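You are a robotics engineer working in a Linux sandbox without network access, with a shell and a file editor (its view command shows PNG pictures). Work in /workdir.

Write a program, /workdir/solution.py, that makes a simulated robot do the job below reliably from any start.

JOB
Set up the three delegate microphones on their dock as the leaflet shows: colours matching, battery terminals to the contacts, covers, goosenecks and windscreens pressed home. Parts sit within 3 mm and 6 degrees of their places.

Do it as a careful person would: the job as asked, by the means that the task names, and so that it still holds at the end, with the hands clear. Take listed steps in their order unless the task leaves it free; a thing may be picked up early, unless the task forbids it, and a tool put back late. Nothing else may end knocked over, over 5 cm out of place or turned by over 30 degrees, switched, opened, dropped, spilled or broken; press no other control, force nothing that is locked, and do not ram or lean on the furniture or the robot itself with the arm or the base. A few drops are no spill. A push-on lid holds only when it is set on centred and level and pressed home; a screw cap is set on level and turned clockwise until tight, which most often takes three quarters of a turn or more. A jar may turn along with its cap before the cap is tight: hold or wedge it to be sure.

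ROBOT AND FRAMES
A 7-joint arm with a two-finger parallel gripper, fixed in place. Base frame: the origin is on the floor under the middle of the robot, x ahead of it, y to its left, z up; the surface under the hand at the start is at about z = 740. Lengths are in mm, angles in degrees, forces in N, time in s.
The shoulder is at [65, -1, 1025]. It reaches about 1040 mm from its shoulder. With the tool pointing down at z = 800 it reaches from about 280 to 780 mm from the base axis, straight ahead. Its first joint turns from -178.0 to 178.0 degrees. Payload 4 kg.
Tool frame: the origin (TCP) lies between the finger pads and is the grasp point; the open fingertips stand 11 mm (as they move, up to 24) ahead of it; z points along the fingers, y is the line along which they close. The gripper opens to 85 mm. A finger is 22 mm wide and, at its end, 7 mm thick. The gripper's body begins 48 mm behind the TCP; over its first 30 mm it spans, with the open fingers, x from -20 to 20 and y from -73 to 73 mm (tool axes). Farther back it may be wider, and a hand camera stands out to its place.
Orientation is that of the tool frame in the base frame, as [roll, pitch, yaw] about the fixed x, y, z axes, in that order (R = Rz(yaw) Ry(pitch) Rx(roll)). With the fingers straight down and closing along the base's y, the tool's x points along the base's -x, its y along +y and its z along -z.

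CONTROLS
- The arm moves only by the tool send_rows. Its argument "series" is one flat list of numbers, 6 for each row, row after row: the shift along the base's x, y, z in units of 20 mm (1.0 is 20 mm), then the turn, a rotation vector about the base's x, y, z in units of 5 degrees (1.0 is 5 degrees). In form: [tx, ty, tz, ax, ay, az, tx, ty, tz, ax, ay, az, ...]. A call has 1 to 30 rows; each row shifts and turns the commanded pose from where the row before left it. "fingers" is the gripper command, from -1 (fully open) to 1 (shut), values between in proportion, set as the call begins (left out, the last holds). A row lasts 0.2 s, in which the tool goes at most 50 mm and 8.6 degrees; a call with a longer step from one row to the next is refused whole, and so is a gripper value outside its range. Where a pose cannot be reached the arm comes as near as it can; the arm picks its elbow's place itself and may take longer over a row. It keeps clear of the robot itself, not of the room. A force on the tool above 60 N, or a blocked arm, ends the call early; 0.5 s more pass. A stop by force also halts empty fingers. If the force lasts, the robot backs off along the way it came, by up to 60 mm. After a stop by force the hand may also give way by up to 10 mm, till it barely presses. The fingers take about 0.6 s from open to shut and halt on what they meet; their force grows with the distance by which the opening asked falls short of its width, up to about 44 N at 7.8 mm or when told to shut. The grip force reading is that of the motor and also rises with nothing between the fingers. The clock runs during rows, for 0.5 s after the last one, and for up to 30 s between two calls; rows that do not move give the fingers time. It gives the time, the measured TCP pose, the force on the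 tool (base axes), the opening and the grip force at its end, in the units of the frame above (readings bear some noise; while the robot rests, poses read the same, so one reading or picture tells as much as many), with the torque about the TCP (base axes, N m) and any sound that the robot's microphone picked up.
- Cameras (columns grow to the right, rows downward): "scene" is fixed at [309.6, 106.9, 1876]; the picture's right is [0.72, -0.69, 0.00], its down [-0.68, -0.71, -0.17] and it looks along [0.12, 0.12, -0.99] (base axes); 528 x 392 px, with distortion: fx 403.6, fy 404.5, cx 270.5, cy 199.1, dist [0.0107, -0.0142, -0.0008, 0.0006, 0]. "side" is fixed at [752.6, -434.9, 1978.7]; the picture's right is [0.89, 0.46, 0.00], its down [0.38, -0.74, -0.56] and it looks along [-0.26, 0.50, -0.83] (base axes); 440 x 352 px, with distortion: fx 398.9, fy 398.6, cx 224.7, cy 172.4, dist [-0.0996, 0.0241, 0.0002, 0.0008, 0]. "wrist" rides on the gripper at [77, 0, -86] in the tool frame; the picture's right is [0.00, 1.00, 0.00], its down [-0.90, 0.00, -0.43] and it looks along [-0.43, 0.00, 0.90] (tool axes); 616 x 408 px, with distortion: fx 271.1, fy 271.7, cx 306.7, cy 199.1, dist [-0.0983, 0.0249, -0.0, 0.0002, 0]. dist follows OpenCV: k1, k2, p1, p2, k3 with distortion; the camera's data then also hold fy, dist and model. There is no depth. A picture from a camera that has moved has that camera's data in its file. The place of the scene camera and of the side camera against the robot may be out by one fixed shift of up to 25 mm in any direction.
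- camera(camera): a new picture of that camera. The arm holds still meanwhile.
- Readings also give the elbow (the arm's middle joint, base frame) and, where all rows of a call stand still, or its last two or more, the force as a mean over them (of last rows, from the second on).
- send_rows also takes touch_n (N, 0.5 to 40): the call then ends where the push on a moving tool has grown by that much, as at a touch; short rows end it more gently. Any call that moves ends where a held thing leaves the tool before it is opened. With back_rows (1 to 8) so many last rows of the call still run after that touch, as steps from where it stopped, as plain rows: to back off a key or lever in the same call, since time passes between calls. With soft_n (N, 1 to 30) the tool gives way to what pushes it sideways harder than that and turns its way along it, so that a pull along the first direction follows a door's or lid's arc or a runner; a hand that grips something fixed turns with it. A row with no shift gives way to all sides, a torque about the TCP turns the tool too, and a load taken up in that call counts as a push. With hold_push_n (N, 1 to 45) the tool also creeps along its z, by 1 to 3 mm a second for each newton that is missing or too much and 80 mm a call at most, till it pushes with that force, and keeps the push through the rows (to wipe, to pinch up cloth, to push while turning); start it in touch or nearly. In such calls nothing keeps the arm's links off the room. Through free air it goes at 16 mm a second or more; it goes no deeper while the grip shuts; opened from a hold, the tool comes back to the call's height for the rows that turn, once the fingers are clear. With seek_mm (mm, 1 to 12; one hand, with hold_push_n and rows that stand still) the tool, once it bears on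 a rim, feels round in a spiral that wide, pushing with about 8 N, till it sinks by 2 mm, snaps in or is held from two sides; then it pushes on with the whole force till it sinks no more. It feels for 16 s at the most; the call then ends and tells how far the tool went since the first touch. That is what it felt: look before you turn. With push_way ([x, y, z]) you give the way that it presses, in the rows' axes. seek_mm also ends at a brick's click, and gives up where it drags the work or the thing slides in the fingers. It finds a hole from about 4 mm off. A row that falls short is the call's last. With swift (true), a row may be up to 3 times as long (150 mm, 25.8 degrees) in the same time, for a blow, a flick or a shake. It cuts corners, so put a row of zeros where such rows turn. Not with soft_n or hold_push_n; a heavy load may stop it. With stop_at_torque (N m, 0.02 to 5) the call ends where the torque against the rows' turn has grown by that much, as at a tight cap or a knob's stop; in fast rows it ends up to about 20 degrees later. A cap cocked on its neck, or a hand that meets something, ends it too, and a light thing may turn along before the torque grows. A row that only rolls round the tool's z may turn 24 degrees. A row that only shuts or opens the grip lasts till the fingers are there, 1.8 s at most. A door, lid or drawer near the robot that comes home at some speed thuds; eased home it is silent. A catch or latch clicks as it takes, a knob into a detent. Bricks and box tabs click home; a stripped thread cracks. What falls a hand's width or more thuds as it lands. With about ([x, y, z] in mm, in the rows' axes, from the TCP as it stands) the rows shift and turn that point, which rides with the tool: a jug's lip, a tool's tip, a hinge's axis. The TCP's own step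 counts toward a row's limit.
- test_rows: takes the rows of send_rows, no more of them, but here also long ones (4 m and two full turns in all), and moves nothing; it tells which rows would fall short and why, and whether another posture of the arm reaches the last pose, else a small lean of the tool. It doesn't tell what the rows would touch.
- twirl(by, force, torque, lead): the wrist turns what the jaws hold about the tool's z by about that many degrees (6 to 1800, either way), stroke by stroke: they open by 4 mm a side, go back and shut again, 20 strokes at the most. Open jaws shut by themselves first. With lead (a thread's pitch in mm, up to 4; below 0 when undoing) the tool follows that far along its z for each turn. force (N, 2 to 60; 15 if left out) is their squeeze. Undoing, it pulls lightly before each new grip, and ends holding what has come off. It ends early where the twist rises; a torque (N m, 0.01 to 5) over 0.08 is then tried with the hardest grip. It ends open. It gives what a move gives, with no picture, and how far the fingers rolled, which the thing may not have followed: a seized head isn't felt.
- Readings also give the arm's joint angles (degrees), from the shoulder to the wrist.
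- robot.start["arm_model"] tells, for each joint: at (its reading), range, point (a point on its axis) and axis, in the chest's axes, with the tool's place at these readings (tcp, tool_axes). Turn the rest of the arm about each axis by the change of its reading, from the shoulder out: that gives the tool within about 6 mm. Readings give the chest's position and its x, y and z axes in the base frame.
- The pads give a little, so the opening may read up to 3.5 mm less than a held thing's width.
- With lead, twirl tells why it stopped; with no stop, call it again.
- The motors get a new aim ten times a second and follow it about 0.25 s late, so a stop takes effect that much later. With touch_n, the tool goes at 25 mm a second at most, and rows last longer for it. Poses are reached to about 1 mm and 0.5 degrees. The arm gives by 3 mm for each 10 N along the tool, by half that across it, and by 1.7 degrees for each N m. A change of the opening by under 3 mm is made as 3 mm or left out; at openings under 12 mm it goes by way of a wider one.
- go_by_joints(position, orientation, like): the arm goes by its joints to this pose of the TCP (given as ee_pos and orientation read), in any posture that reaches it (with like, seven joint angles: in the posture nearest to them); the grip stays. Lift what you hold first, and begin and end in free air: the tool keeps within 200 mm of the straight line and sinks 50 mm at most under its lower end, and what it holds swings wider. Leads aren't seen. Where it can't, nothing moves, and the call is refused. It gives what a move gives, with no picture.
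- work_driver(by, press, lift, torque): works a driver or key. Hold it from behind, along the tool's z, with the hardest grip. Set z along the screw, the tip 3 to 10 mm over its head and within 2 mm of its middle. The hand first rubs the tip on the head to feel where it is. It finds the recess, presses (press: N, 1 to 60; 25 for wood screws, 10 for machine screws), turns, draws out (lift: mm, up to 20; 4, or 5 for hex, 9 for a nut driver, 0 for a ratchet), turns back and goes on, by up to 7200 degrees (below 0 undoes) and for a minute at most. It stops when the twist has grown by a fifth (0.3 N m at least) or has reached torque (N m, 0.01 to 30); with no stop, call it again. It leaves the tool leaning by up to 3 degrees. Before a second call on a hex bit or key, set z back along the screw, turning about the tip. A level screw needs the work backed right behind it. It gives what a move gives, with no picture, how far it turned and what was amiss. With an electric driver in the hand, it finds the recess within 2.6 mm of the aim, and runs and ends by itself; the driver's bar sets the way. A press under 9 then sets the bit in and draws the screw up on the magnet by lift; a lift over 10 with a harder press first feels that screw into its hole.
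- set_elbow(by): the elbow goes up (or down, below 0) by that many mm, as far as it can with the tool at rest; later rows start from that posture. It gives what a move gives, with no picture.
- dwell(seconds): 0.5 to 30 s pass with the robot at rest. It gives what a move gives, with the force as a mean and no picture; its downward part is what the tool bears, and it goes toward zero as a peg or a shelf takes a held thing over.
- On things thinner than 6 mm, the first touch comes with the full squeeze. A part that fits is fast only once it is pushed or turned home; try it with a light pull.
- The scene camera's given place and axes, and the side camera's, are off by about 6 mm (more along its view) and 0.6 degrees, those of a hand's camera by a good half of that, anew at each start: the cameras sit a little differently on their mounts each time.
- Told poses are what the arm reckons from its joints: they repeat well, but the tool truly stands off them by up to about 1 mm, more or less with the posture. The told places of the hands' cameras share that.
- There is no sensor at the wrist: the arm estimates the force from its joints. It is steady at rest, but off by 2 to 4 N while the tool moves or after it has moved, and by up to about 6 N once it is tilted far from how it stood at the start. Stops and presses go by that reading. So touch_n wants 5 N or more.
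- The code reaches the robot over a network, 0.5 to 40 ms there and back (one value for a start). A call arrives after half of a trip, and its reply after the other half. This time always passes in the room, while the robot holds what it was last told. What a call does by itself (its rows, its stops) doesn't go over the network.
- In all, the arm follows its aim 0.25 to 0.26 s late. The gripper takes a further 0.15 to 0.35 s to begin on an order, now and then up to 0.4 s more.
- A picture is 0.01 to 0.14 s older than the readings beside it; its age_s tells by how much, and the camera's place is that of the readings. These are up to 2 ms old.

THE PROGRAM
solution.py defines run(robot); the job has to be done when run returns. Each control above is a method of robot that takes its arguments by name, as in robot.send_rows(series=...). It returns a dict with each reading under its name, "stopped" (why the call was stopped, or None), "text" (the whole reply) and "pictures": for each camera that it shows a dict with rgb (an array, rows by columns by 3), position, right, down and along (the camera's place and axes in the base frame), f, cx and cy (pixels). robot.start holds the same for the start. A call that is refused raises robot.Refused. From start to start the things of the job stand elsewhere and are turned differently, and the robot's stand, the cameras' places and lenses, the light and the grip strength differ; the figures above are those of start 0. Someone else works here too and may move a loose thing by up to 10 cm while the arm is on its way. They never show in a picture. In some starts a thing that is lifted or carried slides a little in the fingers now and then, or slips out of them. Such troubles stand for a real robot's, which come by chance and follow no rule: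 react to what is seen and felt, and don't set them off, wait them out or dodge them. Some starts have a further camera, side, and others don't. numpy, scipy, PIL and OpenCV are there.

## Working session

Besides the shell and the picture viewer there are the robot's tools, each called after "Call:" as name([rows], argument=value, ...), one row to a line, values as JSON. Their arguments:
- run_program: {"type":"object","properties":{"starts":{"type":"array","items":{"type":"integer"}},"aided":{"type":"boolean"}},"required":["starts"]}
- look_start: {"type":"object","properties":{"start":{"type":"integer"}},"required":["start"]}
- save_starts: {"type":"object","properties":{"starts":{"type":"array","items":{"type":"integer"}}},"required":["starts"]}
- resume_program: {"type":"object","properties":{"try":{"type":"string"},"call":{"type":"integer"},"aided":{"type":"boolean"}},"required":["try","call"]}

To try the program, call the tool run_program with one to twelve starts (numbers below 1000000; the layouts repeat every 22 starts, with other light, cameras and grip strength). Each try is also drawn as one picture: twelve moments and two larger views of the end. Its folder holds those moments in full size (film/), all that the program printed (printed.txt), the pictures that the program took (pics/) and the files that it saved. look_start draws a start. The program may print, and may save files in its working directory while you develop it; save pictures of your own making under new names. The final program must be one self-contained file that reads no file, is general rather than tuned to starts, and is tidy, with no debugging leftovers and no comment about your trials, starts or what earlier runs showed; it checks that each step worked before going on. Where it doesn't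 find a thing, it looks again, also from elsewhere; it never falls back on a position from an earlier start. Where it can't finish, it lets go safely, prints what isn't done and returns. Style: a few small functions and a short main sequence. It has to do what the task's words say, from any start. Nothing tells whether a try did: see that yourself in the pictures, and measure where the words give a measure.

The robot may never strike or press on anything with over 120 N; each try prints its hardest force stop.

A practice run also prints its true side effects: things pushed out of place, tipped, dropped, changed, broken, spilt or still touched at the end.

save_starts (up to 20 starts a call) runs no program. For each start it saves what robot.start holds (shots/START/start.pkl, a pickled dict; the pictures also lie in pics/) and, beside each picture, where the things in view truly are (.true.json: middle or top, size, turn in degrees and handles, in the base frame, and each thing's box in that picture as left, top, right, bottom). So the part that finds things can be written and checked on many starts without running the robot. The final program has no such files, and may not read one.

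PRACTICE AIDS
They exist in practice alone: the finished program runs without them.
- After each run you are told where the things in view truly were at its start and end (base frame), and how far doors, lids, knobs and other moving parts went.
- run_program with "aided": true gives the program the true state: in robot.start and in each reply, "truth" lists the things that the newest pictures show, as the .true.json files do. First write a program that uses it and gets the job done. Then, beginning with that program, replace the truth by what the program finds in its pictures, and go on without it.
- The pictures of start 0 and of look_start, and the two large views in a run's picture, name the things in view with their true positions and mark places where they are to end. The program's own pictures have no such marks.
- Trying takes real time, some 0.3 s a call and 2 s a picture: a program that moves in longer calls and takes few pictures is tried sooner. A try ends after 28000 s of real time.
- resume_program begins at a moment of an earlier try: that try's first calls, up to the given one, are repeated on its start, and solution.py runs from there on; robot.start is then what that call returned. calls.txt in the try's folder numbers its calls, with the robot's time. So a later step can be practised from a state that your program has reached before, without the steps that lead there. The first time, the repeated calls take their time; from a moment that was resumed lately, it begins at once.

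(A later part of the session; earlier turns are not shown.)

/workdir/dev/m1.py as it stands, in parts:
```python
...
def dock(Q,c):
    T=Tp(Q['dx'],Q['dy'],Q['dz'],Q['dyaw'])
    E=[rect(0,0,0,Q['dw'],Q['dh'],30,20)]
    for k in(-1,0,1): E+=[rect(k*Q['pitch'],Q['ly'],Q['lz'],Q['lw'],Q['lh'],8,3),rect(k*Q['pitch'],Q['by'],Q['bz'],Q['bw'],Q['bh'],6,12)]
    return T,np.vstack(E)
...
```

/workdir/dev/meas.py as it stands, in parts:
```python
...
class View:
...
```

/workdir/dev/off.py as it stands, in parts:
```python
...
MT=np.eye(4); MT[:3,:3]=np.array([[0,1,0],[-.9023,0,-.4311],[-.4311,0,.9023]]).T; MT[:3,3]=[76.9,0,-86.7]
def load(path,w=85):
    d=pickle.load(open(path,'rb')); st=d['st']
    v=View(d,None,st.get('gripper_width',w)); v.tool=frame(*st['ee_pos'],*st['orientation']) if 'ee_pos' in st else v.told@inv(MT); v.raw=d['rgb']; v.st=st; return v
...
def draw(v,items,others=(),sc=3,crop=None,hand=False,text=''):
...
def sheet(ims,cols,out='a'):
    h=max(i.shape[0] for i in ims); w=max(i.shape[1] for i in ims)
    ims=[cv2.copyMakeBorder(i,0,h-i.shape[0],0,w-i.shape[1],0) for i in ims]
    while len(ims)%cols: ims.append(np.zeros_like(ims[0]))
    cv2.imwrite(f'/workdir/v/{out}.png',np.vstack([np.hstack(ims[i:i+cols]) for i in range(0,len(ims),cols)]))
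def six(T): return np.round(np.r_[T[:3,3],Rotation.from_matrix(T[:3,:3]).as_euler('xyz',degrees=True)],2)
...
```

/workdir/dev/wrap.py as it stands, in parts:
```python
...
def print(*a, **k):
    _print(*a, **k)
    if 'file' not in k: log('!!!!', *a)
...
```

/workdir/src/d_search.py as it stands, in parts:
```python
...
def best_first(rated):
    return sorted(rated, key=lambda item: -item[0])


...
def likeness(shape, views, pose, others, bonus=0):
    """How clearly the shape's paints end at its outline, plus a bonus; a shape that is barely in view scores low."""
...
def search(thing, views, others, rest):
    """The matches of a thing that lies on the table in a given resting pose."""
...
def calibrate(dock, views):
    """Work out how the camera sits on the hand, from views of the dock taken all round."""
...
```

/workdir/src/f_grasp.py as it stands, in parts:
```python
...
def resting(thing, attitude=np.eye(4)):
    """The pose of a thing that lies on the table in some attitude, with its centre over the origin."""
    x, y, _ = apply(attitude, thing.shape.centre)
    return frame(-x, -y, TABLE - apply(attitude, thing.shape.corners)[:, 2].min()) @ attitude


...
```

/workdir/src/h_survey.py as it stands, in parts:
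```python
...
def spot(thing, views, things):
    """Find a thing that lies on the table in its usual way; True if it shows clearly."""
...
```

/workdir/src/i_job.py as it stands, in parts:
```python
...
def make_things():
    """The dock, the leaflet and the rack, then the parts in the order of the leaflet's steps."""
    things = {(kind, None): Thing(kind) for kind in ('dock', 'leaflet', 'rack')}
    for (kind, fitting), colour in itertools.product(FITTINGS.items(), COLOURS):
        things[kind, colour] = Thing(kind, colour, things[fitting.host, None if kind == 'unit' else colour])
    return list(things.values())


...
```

View /workdir/v/a.png

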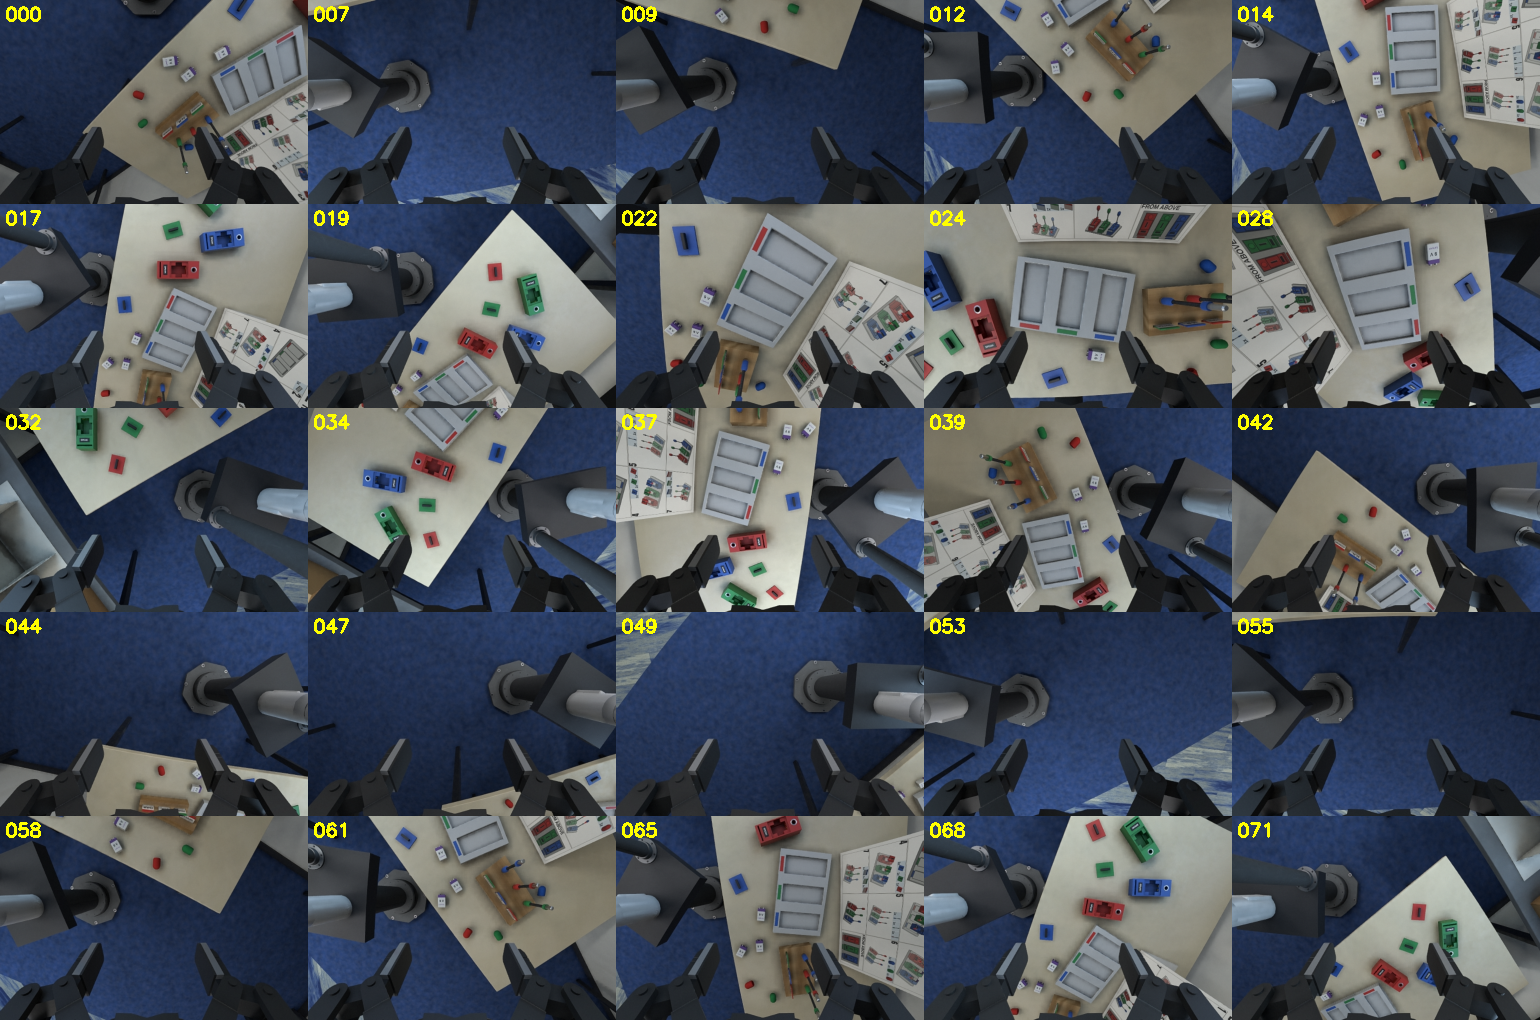

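```bash
cd /workdir; mkdir -p keep; cp -r runs/041_start3316/pics keep/p3316; cp -r runs/041_start3313/pics keep/p3313; cat dev/off.py; cat runs/041_start3316/pics/022_wrist.json; cat dev/wrap.py
```

```text
# offline helpers: load the program's parts and saved pictures
import glob,pickle,sys,time
exec(''.join(open(f).read() for f in sorted(glob.glob('/workdir/src/*.py'))))
MT=np.eye(4); MT[:3,:3]=np.array([[0,1,0],[-.9023,0,-.4311],[-.4311,0,.9023]]).T; MT[:3,3]=[76.9,0,-86.7]
def load(path,w=85):
    d=pickle.load(open(path,'rb')); st=d['st']
    v=View(d,None,st.get('gripper_width',w)); v.tool=frame(*st['ee_pos'],*st['orientation']) if 'ee_pos' in st else v.told@inv(MT); v.raw=d['rgb']; v.st=st; return v
def L(run,name,w=85): return load(glob.glob(f'/workdir/runs/{run}/x_{name}.pkl')[0],w)
def draw(v,items,others=(),sc=3,crop=None,hand=False,text=''):
    im=cv2.resize(v.raw[...,::-1],None,fx=sc,fy=sc,interpolation=cv2.INTER_CUBIC)
    allp=[]
    for th,pose in items:
        line=outline(th.shape,v,inv(v.camera)@pose,[o for o in others if o is not th])
        for p,pa in zip(line.pixels,line.paints):
            q=np.round((p+.5)*sc-.5).astype(int); cv2.circle(im,(int(q[0]),int(q[1])),1 if sc>2 else 0,(0,255,255) if pa<8 else (255,255,0),-1)
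        allp.append(line.pixels)
    if hand:
        g=np.mgrid[0:v.size[1]:1,0:v.size[0]:1][::-1].reshape(2,-1).T
        flat=cv2.undistortPoints(((g-v.middle)/v.focal).reshape(-1,1,2),np.eye(3),v.lens)[:,0]
        P=apply(v.camera,np.c_[flat,np.ones(len(flat))]*400)
        m=v.hidden(P,[]).reshape(v.size[1],v.size[0]).astype('u1')
        cs,_=cv2.findContours(cv2.resize(m,None,fx=sc,fy=sc,interpolation=0),cv2.RETR_LIST,cv2.CHAIN_APPROX_NONE); cv2.drawContours(im,cs,-1,(0,0,255),1)
    if crop:
        p=np.concatenate(allp); c=((p.min(0)+p.max(0))/2 if len(p) else v.middle)*sc; c=np.clip(c,crop/2,np.array(im.shape[1::-1])-crop/2).astype(int)
        im=im[c[1]-crop//2:c[1]+crop//2,c[0]-crop//2:c[0]+crop//2].copy()
    cv2.putText(im,text,(4,14),0,.5,(255,255,255),3); cv2.putText(im,text,(4,14),0,.5,(0,0,0),1)
    return im
def sheet(ims,cols,out='a'):
    h=max(i.shape[0] for i in ims); w=max(i.shape[1] for i in ims)
    ims=[cv2.copyMakeBorder(i,0,h-i.shape[0],0,w-i.shape[1],0) for i in ims]
    while len(ims)%cols: ims.append(np.zeros_like(ims[0]))
    cv2.imwrite(f'/workdir/v/{out}.png',np.vstack([np.hstack(ims[i:i+cols]) for i in range(0,len(ims),cols)]))
def six(T): return np.round(np.r_[T[:3,3],Rotation.from_matrix(T[:3,:3]).as_euler('xyz',degrees=True)],2)
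np.set_printoptions(suppress=True,linewidth=200,precision=2)
def ortho(v,T,w,h,s,text=''):
    "rectified picture of the plane z=0 of frame T, w x h mm, s px/mm, with 5 mm ticks"
    g=np.mgrid[0:int(h*s),0:int(w*s)].astype(float); P=np.stack([(g[1]+.5)/s-w/2,h/2-(g[0]+.5)/s,0*g[0]],-1)
    uv=v.project(apply(T,P)).astype('f4'); im=cv2.remap(np.ascontiguousarray(v.raw[...,::-1]),uv,None,cv2.INTER_CUBIC)
    for k in range(-40,41):
        c=(0,0,255) if k==0 else (0,255,255); l=12 if k%2==0 else 6; x=int((w/2+5*k)*s); y=int((h/2+5*k)*s)
        cv2.line(im,(x,0),(x,l),c); cv2.line(im,(0,y),(l,y),c); cv2.line(im,(x,im.shape[0]),(x,im.shape[0]-l),c); cv2.line(im,(im.shape[1],y),(im.shape[1]-l,y),c)
    cv2.putText(im,text,(14,26),0,.5,(255,255,255),1); return im
_T={}
def V(run,n):
    "a logged view, with the things as they were believed to be"
    d=pickle.load(open(glob.glob(f'/workdir/runs/{run}*/v{n:03d}.pkl')[0],'rb')); d['rgb']=cv2.imdecode(d['rgb'],1); st=d['st']
    View.mount=d['mount']; v=View(d,frame(*st['ee_pos'],*st['orientation']),st['gripper_width']); v.raw=d['rgb']; v.st=st; v.d=d
    if not _T: _T.update({(t.kind,t.colour):t for t in make_things()})
    for k,c,p,done in d['things']: _T[k,c].pose=p; _T[k,c].done=done
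    v.T=_T; v.things=list(_T.values()); return v
{"position": [378.2, 439.8, 1064.2], "right": [0.4715, 0.8819, 0.0021], "down": [0.7932, -0.4252, 0.4359], "along": [0.3853, -0.2038, -0.9], "f": 271.1, "cx": 306.7, "cy": 199.1, "fy": 271.7, "dist": [-0.0983, 0.0249, -0.0, 0.0002, 0], "model": "radial", "age_s": 0.027}

# ======== development logging
import pickle, time, traceback, warnings; warnings.simplefilter('ignore', UserWarning)
_log = open('log.txt', 'w'); _n = [0, 0]; _arm = []; _things = []
np.set_printoptions(suppress=True, linewidth=250, precision=2)
def six(T): return np.round(np.r_[T[:3, 3], Rotation.from_matrix(T[:3, :3]).as_euler('xyz', degrees=True)], 1).tolist()
def log(*a): print(*a, file=_log, flush=True)
def _r(v, n=1): return np.round(np.array(v, float), n).tolist()
class Spy:
    def __init__(s, robot): s.robot = robot; s.start = robot.start; s.Refused = robot.Refused
    def __getattr__(s, name):
        def call(**kw):
            st = getattr(s.robot, name)(**kw); _n[0] += 1
            if name == 'camera':
                d = dict(st['pictures'][kw['camera']]); a = _arm[0]; d['st'] = {k: v for k, v in a.state.items() if k not in ('pictures', 'truth')}
                d['mount'] = View.mount; d['things'] = [(t.kind, t.colour, t.pose, t.done) for t in _things]; d['held'] = a.held and (a.held.kind, a.held.colour); d['truth'] = st.get('truth')
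                d['rgb'] = cv2.imencode('.png', d['rgb'])[1]
                _n[1] += 1; pickle.dump(d, open(f'v{_n[1]:03d}.pkl', 'wb')); log(f'  #{_n[0]} LOOK v{_n[1]}')
            else:
                rows = np.reshape(kw.pop('series', []), (-1, 6))
                log(f'  #{_n[0]} {name[:4]} n{len(rows)} d{_r(rows.sum(0)[:3] * 20)} {kw} t{st["t"]} p{st["ee_pos"]}{st["orientation"]} F{st["force"]} w{st["gripper_width"]}/{st["finger_force"]} q{np.round(st["joint angles"]).astype(int).tolist()}', (st['stopped'] or '')[:90], st.get('heard', ''))
            return st
        return call
def _wrap(name, before=None, after=None, owner=None):
    f = getattr(owner, name) if owner else globals()[name]
    def g(*a, **k):
        if before: before(*a, **k)
        r = f(*a, **k)
        if after: after(r, *a, **k)
        return r
    setattr(owner, name, g) if owner else globals().__setitem__(name, g)
_depth = [0]
_wrap('__init__', after=lambda r, a, robot: _arm.append(a), owner=Arm)
_wrap('make_things', after=lambda r: _things.extend(r))
def _m(f): return '%.2f/%.2f %s' % (f.score, f.support, np.round(six(f.pose)).astype(int).tolist())
_wrap('search', after=lambda r, th, *a, **k: th.found_at is None and log('  SEARCH', th, [_m(f) for f in best_first(r)[:2]]))
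_wrap('candidates', after=lambda r, th, *a: log('  CAND', th, [_m(f) for f in r[:3]], 'cpu %.0f' % time.process_time()))
_wrap('relocate', lambda a, p, t: log('RELOCATE', p, six(p.pose)), lambda r, a, p, t: log('  RELOCATED', r, six(p.pose)))
_last = {}
_wrap('match', after=lambda r, *a, **k: _last.update(match=r))
_wrap('recognise', lambda p, *a: _last.update(pose=p.pose), lambda r, p, *a: log('  RECOG', p, r, '%.2f' % _last['match'].support, 'moved', _r(step_between(_last['pose'], p.pose))))
_wrap('best_first', after=lambda r, *a: _last.update(best=r))
_wrap('check_grip', lambda a, *x: _last.update(pose=a.held.pose), lambda r, a, *x: a.edge_on or log('  GRIP', a.held, r, 'score %.2f sup %.2f' % (_last['best'][0][0], _last['best'][0][0]), 'moved', _r(step_between(_last['pose'], a.held.pose))))
_wrap('sight', lambda a, h, t: _last.update(host=h.pose), lambda r, a, h, t: log('  HOST', r, 'moved', _r(step_between(_last['host'], h.pose))))
_wrap('track', lambda s, *a: _last.update(stand=s.pose), lambda r, s, *a: log('  TRACK', s, 'moved', _r(step_between(_last['stand'], s.pose))))
_wrap('plan_drag', after=lambda r, p, t: log('  DRAG', p, six(r[0]), _r(r[1][:2, 3])))
_wrap('press_from_above', after=lambda r, a, p, t: log('  HEIGHT', p, '%.1f' % r))
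_wrap('is_home', after=lambda r, a, p, t: log('  HOME', p, r, '%.2f' % _last['match'].support if p.kind == 'unit' else ''))
_wrap('put_down', before=lambda a, pose, t: log('  PUTDOWN', a.held, six(pose)))
_wrap('calibrate', after=lambda r, d, v: log('CALIB %.2f' % r, six(View.mount), six(d.pose)))
_wrap('plan', after=lambda m, p, t: log('PLAN', p, 'NONE') if m is NO_MOVE else log('PLAN', p, 'cost %.1f' % m.cost, m.host or 'STAGE', 'axis', m.grasp.pinch.axis, m.grasp.pinch.centre, 'open', m.grasp.opening, 'tool', six(m.grasp.tool), '->', six(m.target @ inv(m.grasp.in_hand))))
_wrap('bring', after=lambda r, a, pose: log('  BROUGHT miss', _r(step_between(a.held.pose, pose), 2)), owner=Arm)
def _felt(r, a, *x, **k):
    if a.held and a.held.host: log('  FELT', a.held, r, 'off seat', _r(a.held.pose[:3, 3] - seats(a.held)[0][:3, 3]))
_wrap('feel_down', after=_felt, owner=Arm)
_wrap('seek', after=lambda r, a: log('  SEEK %.1f' % r), owner=Arm)
_wrap('press', after=lambda r, a: log('  PRESSED', r), owner=Arm)
_wrap('install', before=lambda a, p, t: log('=====', p, 'call', _n[0], 'cpu %.0f' % time.process_time()))
_print = print
def print(*a, **k):
    _print(*a, **k)
    if 'file' not in k: log('!!!!', *a)
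_run = run
def run(robot):
    try: _run(Spy(robot))
    except Exception: print(traceback.format_exc()[-1500:])
    pickle.dump([(t.kind, t.colour, t.pose, t.done) for t in _things], open('end.pkl', 'wb'))
_wrap('lean_of', after=lambda r, a, p, t: log('  LEAN', p, '%.1f' % r, 'scores', _r([x[0] for x in _last['best']], 2)))
```

```bash
cd /workdir; cat > dev/w1.py <<'E'
exec(open('/workdir/dev/off.py').read())
import json
def P(path,w=85):
    d=json.load(open(path[:-4]+'.json')); d['rgb']=cv2.imread(path)[...,::-1].copy()
    v=View(d,None,w); v.tool=v.told@inv(MT); v.raw=d['rgb']; return v
def PS(folder,w=85): return {int(p.split('/')[-1][:3]):P(p,w) for p in sorted(glob.glob(folder+'/*wrist.png'))}
E
cat > dev/w2.py <<'E'
exec(open('/workdir/dev/w1.py').read())
vs=PS('/workdir/keep/p3316'); things=make_things(); dock=things[0]
views=[vs[k] for k in (7,9,12,14,17,19)]
for f in best_first(search(dock,views,[],resting(dock))): print('%.2f %.2f'%(f.score,f.support),six(f.pose),'like %.2f'%likeness(dock.shape,views,f.pose,[]))
print(spot(dock,views,things),six(dock.pose))
close=[vs[k] for k in (22,24,28)]
ims=[draw(v,[(dock,dock.pose)],sc=1) for v in close]
print(calibrate(dock,close),six(View.mount),six(dock.pose))
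ims+=[draw(v,[(dock,dock.pose)],sc=1) for v in close]
sheet(ims,3)
View.mount=np.eye(4); dock.pose=None
views+=close+[vs[k] for k in (32,34,37,39,42,44,47,49)]
for f in best_first(search(dock,views,[],resting(dock))): print('%.2f %.2f'%(f.score,f.support),six(f.pose),'like %.2f'%likeness(dock.shape,views,f.pose,[]))
E
OMP_NUM_THREADS=1 OPENBLAS_NUM_THREADS=1 python dev/w2.py
```

```text
0.46 0.46 [484.94 383.56 740.41  -0.05   0.02 -56.34] like 0.44
0.43 0.44 [484.09 382.68 740.44  -0.07   0.05 -56.91] like 0.44
0.43 0.43 [484.14 382.66 740.44  -0.07   0.05 -56.92] like 0.44
0.15 0.24 [812.73 479.81 740.     0.     0.    16.87] like 0.13
0.14 0.21 [815.38 696.36 739.99   0.     0.   -16.13] like 0.15
0.13 0.24 [822.63 418.54 740.     0.     0.   -13.55] like 0.04
0.10 0.15 [250.18 457.84 740.02  -0.     0.   122.68] like 0.15
0.10 0.15 [248.78 459.41 740.02  -0.     0.   122.89] like 0.14
0.10 0.14 [247.97 451.49 740.06  -0.01   0.01 125.68] like 0.13
0.09 0.15 [577.19  91.83 740.     0.     0.   135.36] like 0.04
0.06 0.11 [ -9.66 686.8  740.     0.     0.    82.89] like 0.07
0.05 0.09 [125.2  467.67 739.98   0.    -0.01 132.13] like 0.09
True [484.94 383.56 740.41  -0.05   0.02 -56.34]
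0.562285357477365 [-1.68 -4.31 -1.15 -0.02  0.38  0.2 ] [483.05 390.35 740.56  -0.05   0.02 -56.86]
0.25 0.32 [485.14 384.02 740.52  -0.02  -0.03 -56.44] like 0.20
0.22 0.28 [486.6  384.66 740.35  -0.07  -0.   -57.29] like 0.18
0.12 0.22 [814.11 479.65 739.95   0.     0.01  17.33] like 0.01
0.11 0.19 [793.96 526.24 739.99  -0.01  -0.    32.27] like 0.05
0.11 0.18 [636.51 669.97 740.02  -0.01   0.01  20.33] like 0.05
0.11 0.18 [815.26 696.29 739.97   0.     0.   -16.23] like 0.06
0.09 0.16 [688.03 322.12 739.95   0.     0.    59.61] like 0.02
0.08 0.13 [ 930.04  341.2   740.02    0.      0.01 -150.11] like 0.04
0.08 0.12 [253.57 463.49 740.11  -0.01   0.02 118.92] like 0.04
0.07 0.11 [251.77 451.75 740.02  -0.     0.   126.83] like 0.03
0.06 0.11 [  2.55 715.39 740.01   0.    -0.    77.75] like 0.02
0.05 0.08 [816.22 163.7  739.97   0.01  -0.01 -41.83] like 0.06
```

View /workdir/v/a.png

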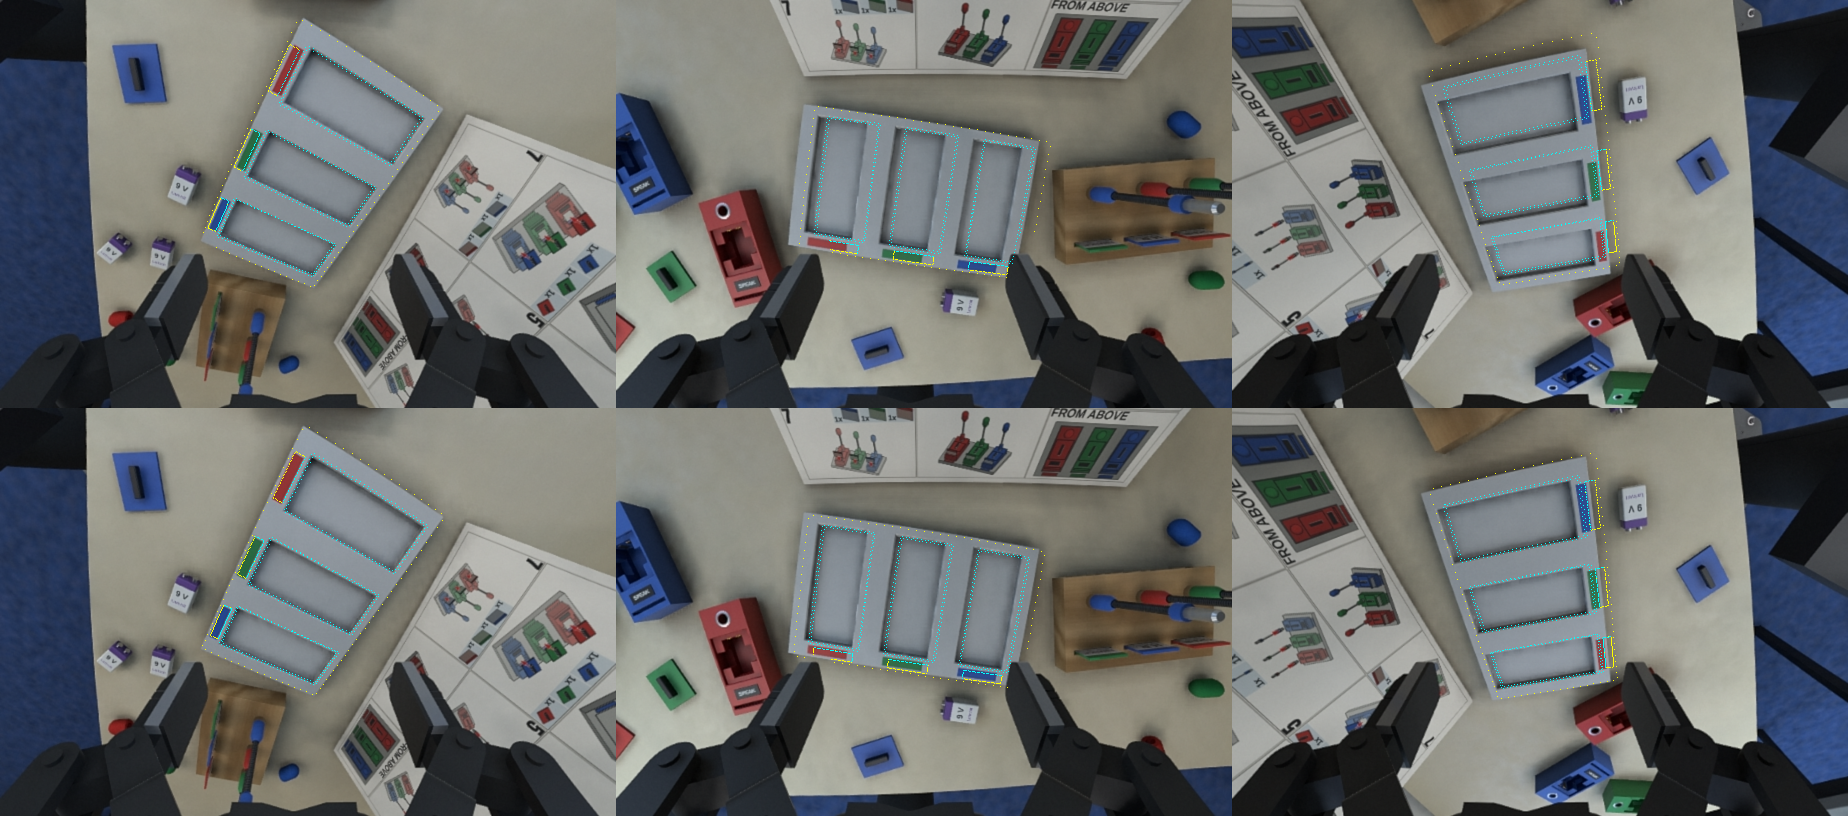

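```bash
cd /workdir; cat > dev/w3.py <<'E'
exec(open('/workdir/dev/w1.py').read())
vs=PS('/workdir/keep/p3316'); things=make_things(); dock=things[0]
views=[vs[k] for k in (7,9,12,14,17,19)]
print(spot(dock,views,things),six(dock.pose))
close=[vs[k] for k in (22,24,28)]
for v in close:
    for f in best_first(search(dock,[v],[],resting(dock)))[:2]: print('%.2f %.2f'%(f.score,f.support),six(f.pose))
for i in range(4): print(calibrate(dock,close),six(View.mount),six(dock.pose))
E
OMP_NUM_THREADS=1 OPENBLAS_NUM_THREADS=1 python dev/w3.py; grep -h CALIB runs/0[12]*/log.txt | sort | uniq | awk '{print}' | cut -c1-70 | head -70
```

```text
True [484.94 383.56 740.41  -0.05   0.02 -56.34]
0.74 0.67 [487.1  385.38 740.25   0.    -0.05 -56.9 ]
0.74 0.67 [487.11 385.37 740.25   0.    -0.05 -56.9 ]
0.72 0.65 [477.2  395.7  740.02  -0.     0.02 -56.53]
0.71 0.65 [477.2  395.7  740.02  -0.     0.02 -56.53]
0.65 0.59 [489.24 401.05 740.28   0.02   0.02 -56.86]
0.15 0.24 [254.06 475.23 739.99   0.    -0.   122.77]
0.562285357477365 [-1.68 -4.31 -1.15 -0.02  0.38  0.2 ] [483.05 390.35 740.56  -0.05   0.02 -56.86]
0.7219993829065103 [ 3.07 -4.15 -1.22  0.12  0.55  0.33] [485.29 394.   740.56  -0.05   0.01 -56.92]
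0.7232472324723247 [ 3.41 -4.04 -1.23  0.14  0.49  0.46] [485.31 394.02 740.57  -0.05   0.01 -57.06]
0.722939729397294 [ 3.59 -4.02 -1.23  0.14  0.46  0.57] [485.33 394.02 740.57  -0.04   0.01 -57.18]
CALIB 0.66 [0.1, -0.5, 1.3, -0.3, -0.1, -0.1] [560.7, 65.3, 740.4, -0.
CALIB 0.66 [0.8, -0.8, -0.1, -0.7, 0.1, -0.1] [560.3, 65.4, 740.0, 0.0
CALIB 0.66 [0.8, -0.8, -0.2, -0.7, 0.1, -0.1] [560.4, 65.3, 740.0, 0.0
CALIB 0.66 [0.8, -0.8, -0.4, -0.7, 0.1, -0.1] [560.4, 65.3, 740.1, 0.0
CALIB 0.68 [2.2, 0.7, 3.6, -0.2, -0.1, 0.1] [515.9, -111.7, 740.6, 0.0
CALIB 0.69 [-0.4, -1.8, 1.9, -0.1, -0.2, -0.1] [398.1, 366.7, 740.2, -
CALIB 0.69 [-0.6, -0.6, -5.1, -0.2, -0.2, 0.0] [641.9, 277.1, 739.6, -
CALIB 0.69 [-0.6, -0.7, -5.1, -0.2, -0.2, 0.0] [642.1, 277.1, 739.6, -
CALIB 0.69 [-0.7, -0.5, -5.1, -0.2, -0.1, 0.0] [641.9, 277.0, 739.6, -
CALIB 0.69 [1.5, 0.6, 9.8, 0.3, -0.2, 0.2] [422.6, 238.2, 740.7, -0.1,
CALIB 0.69 [1.5, 1.0, 3.1, -0.2, -0.1, 0.1] [515.3, -111.2, 740.6, -0.
CALIB 0.69 [2.1, 1.6, -3.3, 0.0, 0.2, 0.1] [460.6, -86.9, 739.3, 0.0, 
CALIB 0.69 [2.1, 1.7, -3.5, 0.0, 0.2, 0.1] [460.6, -87.0, 739.5, 0.0, 
CALIB 0.69 [2.8, -2.0, -3.3, -0.2, 0.1, -0.1] [397.6, 367.9, 739.6, 0.
CALIB 0.69 [2.9, -2.1, -3.4, -0.2, 0.0, -0.1] [397.7, 367.8, 739.6, 0.
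CALIB 0.70 [-0.0, 2.0, 1.9, 0.1, 0.0, 0.1] [487.2, 315.1, 740.4, -0.0,
CALIB 0.70 [-1.2, -2.3, -0.6, -0.2, 0.1, 0.1] [441.2, 386.0, 739.9, 0.
CALIB 0.70 [-1.3, -1.5, 8.0, 0.1, 0.1, 0.1] [485.3, 395.0, 740.3, -0.0
CALIB 0.70 [-3.3, -2.0, 1.3, 0.0, -0.2, 0.1] [528.4, 276.1, 739.5, 0.0
CALIB 0.70 [1.3, -1.4, -12.2, 0.2, 0.1, 0.1] [422.6, 239.5, 739.6, 0.0
CALIB 0.70 [1.8, -2.4, -2.7, 0.1, -0.2, 0.0] [641.4, 276.9, 739.4, 0.1
CALIB 0.70 [2.6, -5.8, -0.4, 0.0, -0.2, 0.1] [518.4, 282.3, 740.5, -0.
CALIB 0.71 [-1.1, 1.1, 3.1, -0.0, -0.1, 0.1] [463.2, 329.1, 740.6, -0.
CALIB 0.71 [-1.2, -3.2, 4.0, -0.2, -0.3, 0.1] [460.6, -87.7, 740.5, -0
CALIB 0.71 [-1.8, -2.1, 1.5, -0.3, 0.2, 0.1] [540.7, -202.6, 740.2, 0.
CALIB 0.71 [-1.9, -1.9, 1.4, -0.3, 0.2, 0.1] [540.7, -202.7, 740.2, 0.
CALIB 0.71 [1.3, 0.7, 5.2, 0.1, -0.0, 0.1] [543.9, -146.1, 740.4, -0.0
CALIB 0.71 [1.3, 0.8, 5.2, 0.1, -0.0, 0.0] [543.8, -146.1, 740.4, -0.0
CALIB 0.71 [1.4, -1.3, 3.2, -0.1, -0.0, 0.2] [445.3, -67.0, 740.9, -0.
CALIB 0.71 [1.8, -1.3, 3.2, -0.1, -0.1, 0.2] [445.1, -66.9, 741.1, -0.
CALIB 0.71 [2.8, 2.1, 1.0, -0.1, -0.0, 0.1] [446.6, -66.7, 739.8, 0.0,
CALIB 0.71 [4.9, 2.0, 5.6, 0.1, -0.1, 0.0] [496.5, 249.7, 740.3, -0.0,
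CALIB 0.71 [4.9, 2.0, 5.7, 0.1, -0.1, 0.0] [496.4, 249.5, 740.3, -0.0,
CALIB 0.72 [-0.1, 2.7, -1.9, -0.1, 0.2, 0.1] [518.7, 283.6, 739.5, 0.1
CALIB 0.72 [-0.7, 2.6, -2.1, -0.1, -0.0, 0.1] [517.9, 275.7, 739.2, 0.
CALIB 0.72 [-0.8, 1.2, 6.9, 0.1, 0.2, 0.2] [470.3, 329.2, 740.7, -0.1,
CALIB 0.72 [-0.9, 0.3, 0.8, -0.3, -0.0, 0.2] [515.4, -110.9, 739.5, 0.
CALIB 0.72 [-1.1, -3.2, 4.0, -0.2, -0.3, 0.1] [460.6, -87.7, 740.5, -0
CALIB 0.72 [0.2, -3.2, 8.0, -0.1, 0.2, 0.2] [487.4, 315.5, 740.1, 0.0,
CALIB 0.72 [1.9, -1.2, 1.0, -0.2, 0.1, 0.2] [541.6, 356.1, 740.4, -0.0
CALIB 0.72 [2.4, -1.4, 4.4, -0.2, 0.3, 0.1] [504.5, 51.2, 739.6, 0.1, 
CALIB 0.72 [2.5, -1.4, 4.5, -0.2, 0.2, 0.1] [504.5, 51.3, 739.6, 0.1, 
CALIB 0.73 [-0.8, -1.5, -2.4, -0.3, -0.2, 0.2] [446.1, -67.5, 739.0, 0
CALIB 0.73 [-1.0, 1.3, 7.0, 0.1, 0.2, 0.2] [470.5, 329.1, 740.8, -0.1,
CALIB 0.73 [-3.5, -1.3, -0.1, -0.4, -0.1, 0.1] [543.0, -146.7, 739.7, 
CALIB 0.73 [0.0, 3.0, -1.7, -0.1, 0.2, 0.2] [441.1, 329.4, 740.3, -0.0
CALIB 0.73 [0.6, 0.5, -1.0, -0.2, 0.3, 0.2] [495.6, 248.9, 740.3, -0.0
CALIB 0.73 [1.4, 1.9, -1.7, -0.1, -0.3, -0.1] [442.7, 386.6, 739.1, 0.
CALIB 0.73 [2.1, 1.6, -1.7, 0.0, 0.3, 0.2] [470.0, 330.0, 740.1, -0.0,
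CALIB 0.73 [4.3, 2.0, 5.2, -0.2, 0.3, 0.2] [555.6, 352.8, 740.2, -0.0,
CALIB 0.73 [4.3, 2.0, 5.3, -0.2, 0.3, 0.1] [555.6, 352.8, 740.1, -0.0,
CALIB 0.73 [5.8, -0.8, 0.2, 0.1, 0.1, 0.1] [539.0, -202.7, 739.2, 0.1,
CALIB 0.74 [-0.1, -0.8, -0.8, 0.2, 0.0, 0.0] [527.1, 276.4, 740.1, -0.
CALIB 0.74 [-0.2, 2.9, -1.7, -0.1, 0.2, 0.2] [441.2, 329.4, 740.3, -0.
CALIB 0.74 [-0.3, -0.6, -0.9, 0.2, 0.0, 0.1] [527.4, 276.4, 740.3, -0.
CALIB 0.74 [-0.7, 1.1, -0.0, 0.1, 0.4, 0.1] [440.8, 329.4, 740.3, 0.0,
CALIB 0.74 [-3.8, -1.4, -0.1, -0.4, -0.1, 0.1] [543.0, -146.8, 739.6, 
CALIB 0.74 [0.4, 2.6, 4.1, -0.2, -0.1, 0.2] [462.7, 330.6, 740.2, 0.0,
CALIB 0.74 [0.7, -2.9, -2.0, -0.2, -0.2, 0.2] [484.8, 394.5, 739.8, -0
CALIB 0.74 [0.8, -0.3, -3.5, 0.2, 0.0, 0.2] [517.4, 273.9, 740.0, -0.0
CALIB 0.75 [3.2, -0.5, -2.1, -0.1, -0.4, 0.1] [506.5, 50.0, 739.5, -0.
```

```bash
cd /workdir; tail -90 runs/041_start3313/calls.txt | awk '{printf "%s:%s:%s ", $1,$2,substr($4,1,4)}'; python - <<'E'
import glob,cv2,numpy as np,json
ps=sorted(glob.glob('/workdir/keep/p3313/*wrist.png'))[-25:]
ims=[]
for p in ps:
    im=cv2.resize(cv2.imread(p),(308,204),interpolation=cv2.INTER_AREA); cv2.putText(im,p.split('/')[-1][:3],(5,20),0,.6,(0,255,255),2); ims.append(im)
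    d=json.load(open(p[:-4]+'.json')); print(p[-13:],d['position'],d['along'])
while len(ims)%5: ims.append(0*ims[0])
cv2.imwrite('/workdir/v/a.png',np.vstack([np.hstack(ims[i:i+5]) for i in range(0,len(ims),5)]))
E
```

```text
574:895.6:send 575:897.1:send 576:898.3:send 577:902.2:send 578:907.7:send 579:909.0:send 580:910.3:send 581:911.7:send 582:918.3:send 583:922.4:send 584:922.4:came 585:923.2:send 586:926.5:send 587:927.8:send 588:928.9:send 589:930.0:send 590:930.9:send 591:937.1:send 592:937.1:came 593:938.4:send 594:938.4:came 595:939.9:send 596:941.0:send 597:942.1:send 598:943.3:send 599:944.4:send 600:946.3:send 601:946.3:came 602:948.6:send 603:948.6:came 604:949.9:send 605:951.4:send 606:952.6:send 607:959.1:send 608:961.2:send 609:965.1:send 610:966.0:send 611:966.9:send 612:967.8:send 613:968.7:send 614:969.6:send 615:970.5:send 616:971.5:send 617:972.4:send 618:973.3:send 619:974.2:send 620:975.1:send 621:976.0:send 622:976.9:send 623:977.8:send 624:978.7:send 625:979.6:send 626:980.5:send 627:981.4:send 628:982.3:send 629:983.2:send 630:984.1:send 631:985.6:send 632:986.9:send 633:988.2:send 634:989.3:send 635:990.8:send 636:992.1:send 637:997.2:send 638:997.2:came 639:1001.8:send 640:1001.8:came 641:1006.4:send 642:1006.4:came 643:1028.5:send 644:1028.5:came 645:1032.9:send 646:1032.9:came 647:1038.1:send 648:1038.1:came 649:1057.9:send 650:1064.0:send 651:1065.2:set_ 652:1065.2:came 653:1066.0:send 654:1068.9:send 655:1070.0:send 656:1070.9:send 657:1071.7:came 658:1073.1:send 659:1074.6:send 660:1076.1:send 661:1076.7:came 662:1077.3:came 663:1078.2:came 554_wrist.png [692.8, 192.9, 848.8] [-0.105, 0.9863, 0.1271]
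574_wrist.png [832.3, 67.2, 1095.7] [-0.0872, -0.0112, -0.9961]
581_wrist.png [783.1, 261.7, 1087.9] [-0.0896, -0.0206, -0.9958]
583_wrist.png [786.3, 262.5, 1074.1] [-0.1024, -0.0346, -0.9942]
599_wrist.png [668.0, -162.1, 918.6] [-0.1649, 0.401, -0.9011]
609_wrist.png [525.0, 425.8, 901.7] [0.8235, -0.3678, 0.4319]
611_wrist.png [525.2, 424.1, 887.9] [0.8166, -0.3653, 0.4469]
617_wrist.png [525.2, 424.4, 875.3] [0.8171, -0.3652, 0.446]
619_wrist.png [525.0, 424.3, 865.1] [0.8171, -0.3651, 0.4461]
630_wrist.png [716.8, -10.4, 916.9] [-0.3053, 0.2962, -0.905]
639_wrist.png [655.7, 222.2, 902.7] [0.2149, 0.8785, 0.4266]
641_wrist.png [656.9, 223.9, 889.7] [0.2131, 0.8753, 0.4342]
648_wrist.png [656.8, 224.3, 877.7] [0.2138, 0.8753, 0.4337]
650_wrist.png [656.7, 224.4, 868.0] [0.214, 0.8749, 0.4345]
686_wrist.png [638.0, 180.5, 1177.1] [-0.0547, 0.4269, -0.9027]
688_wrist.png [702.8, 331.9, 1201.2] [-0.0837, -0.044, -0.9955]
690_wrist.png [542.0, 367.1, 1177.1] [0.3138, -0.2934, -0.9031]
693_wrist.png [525.8, 465.7, 1075.4] [0.3429, -0.2594, -0.9029]
695_wrist.png [714.7, 421.3, 1108.6] [-0.0809, -0.056, -0.9951]
697_wrist.png [671.6, 215.7, 1103.1] [-0.0895, 0.4162, -0.9049]
701_wrist.png [645.2, 495.0, 919.4] [0.3113, -0.5968, -0.7396]
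706_wrist.png [654.9, 480.1, 889.9] [0.338, -0.5819, -0.7396]
710_wrist.png [638.1, 493.8, 941.8] [0.3375, -0.582, -0.7398]
711_wrist.png [638.1, 493.8, 941.8] [0.3375, -0.582, -0.7398]
712_wrist.png [638.1, 493.8, 941.8] [0.3375, -0.582, -0.7398]
```

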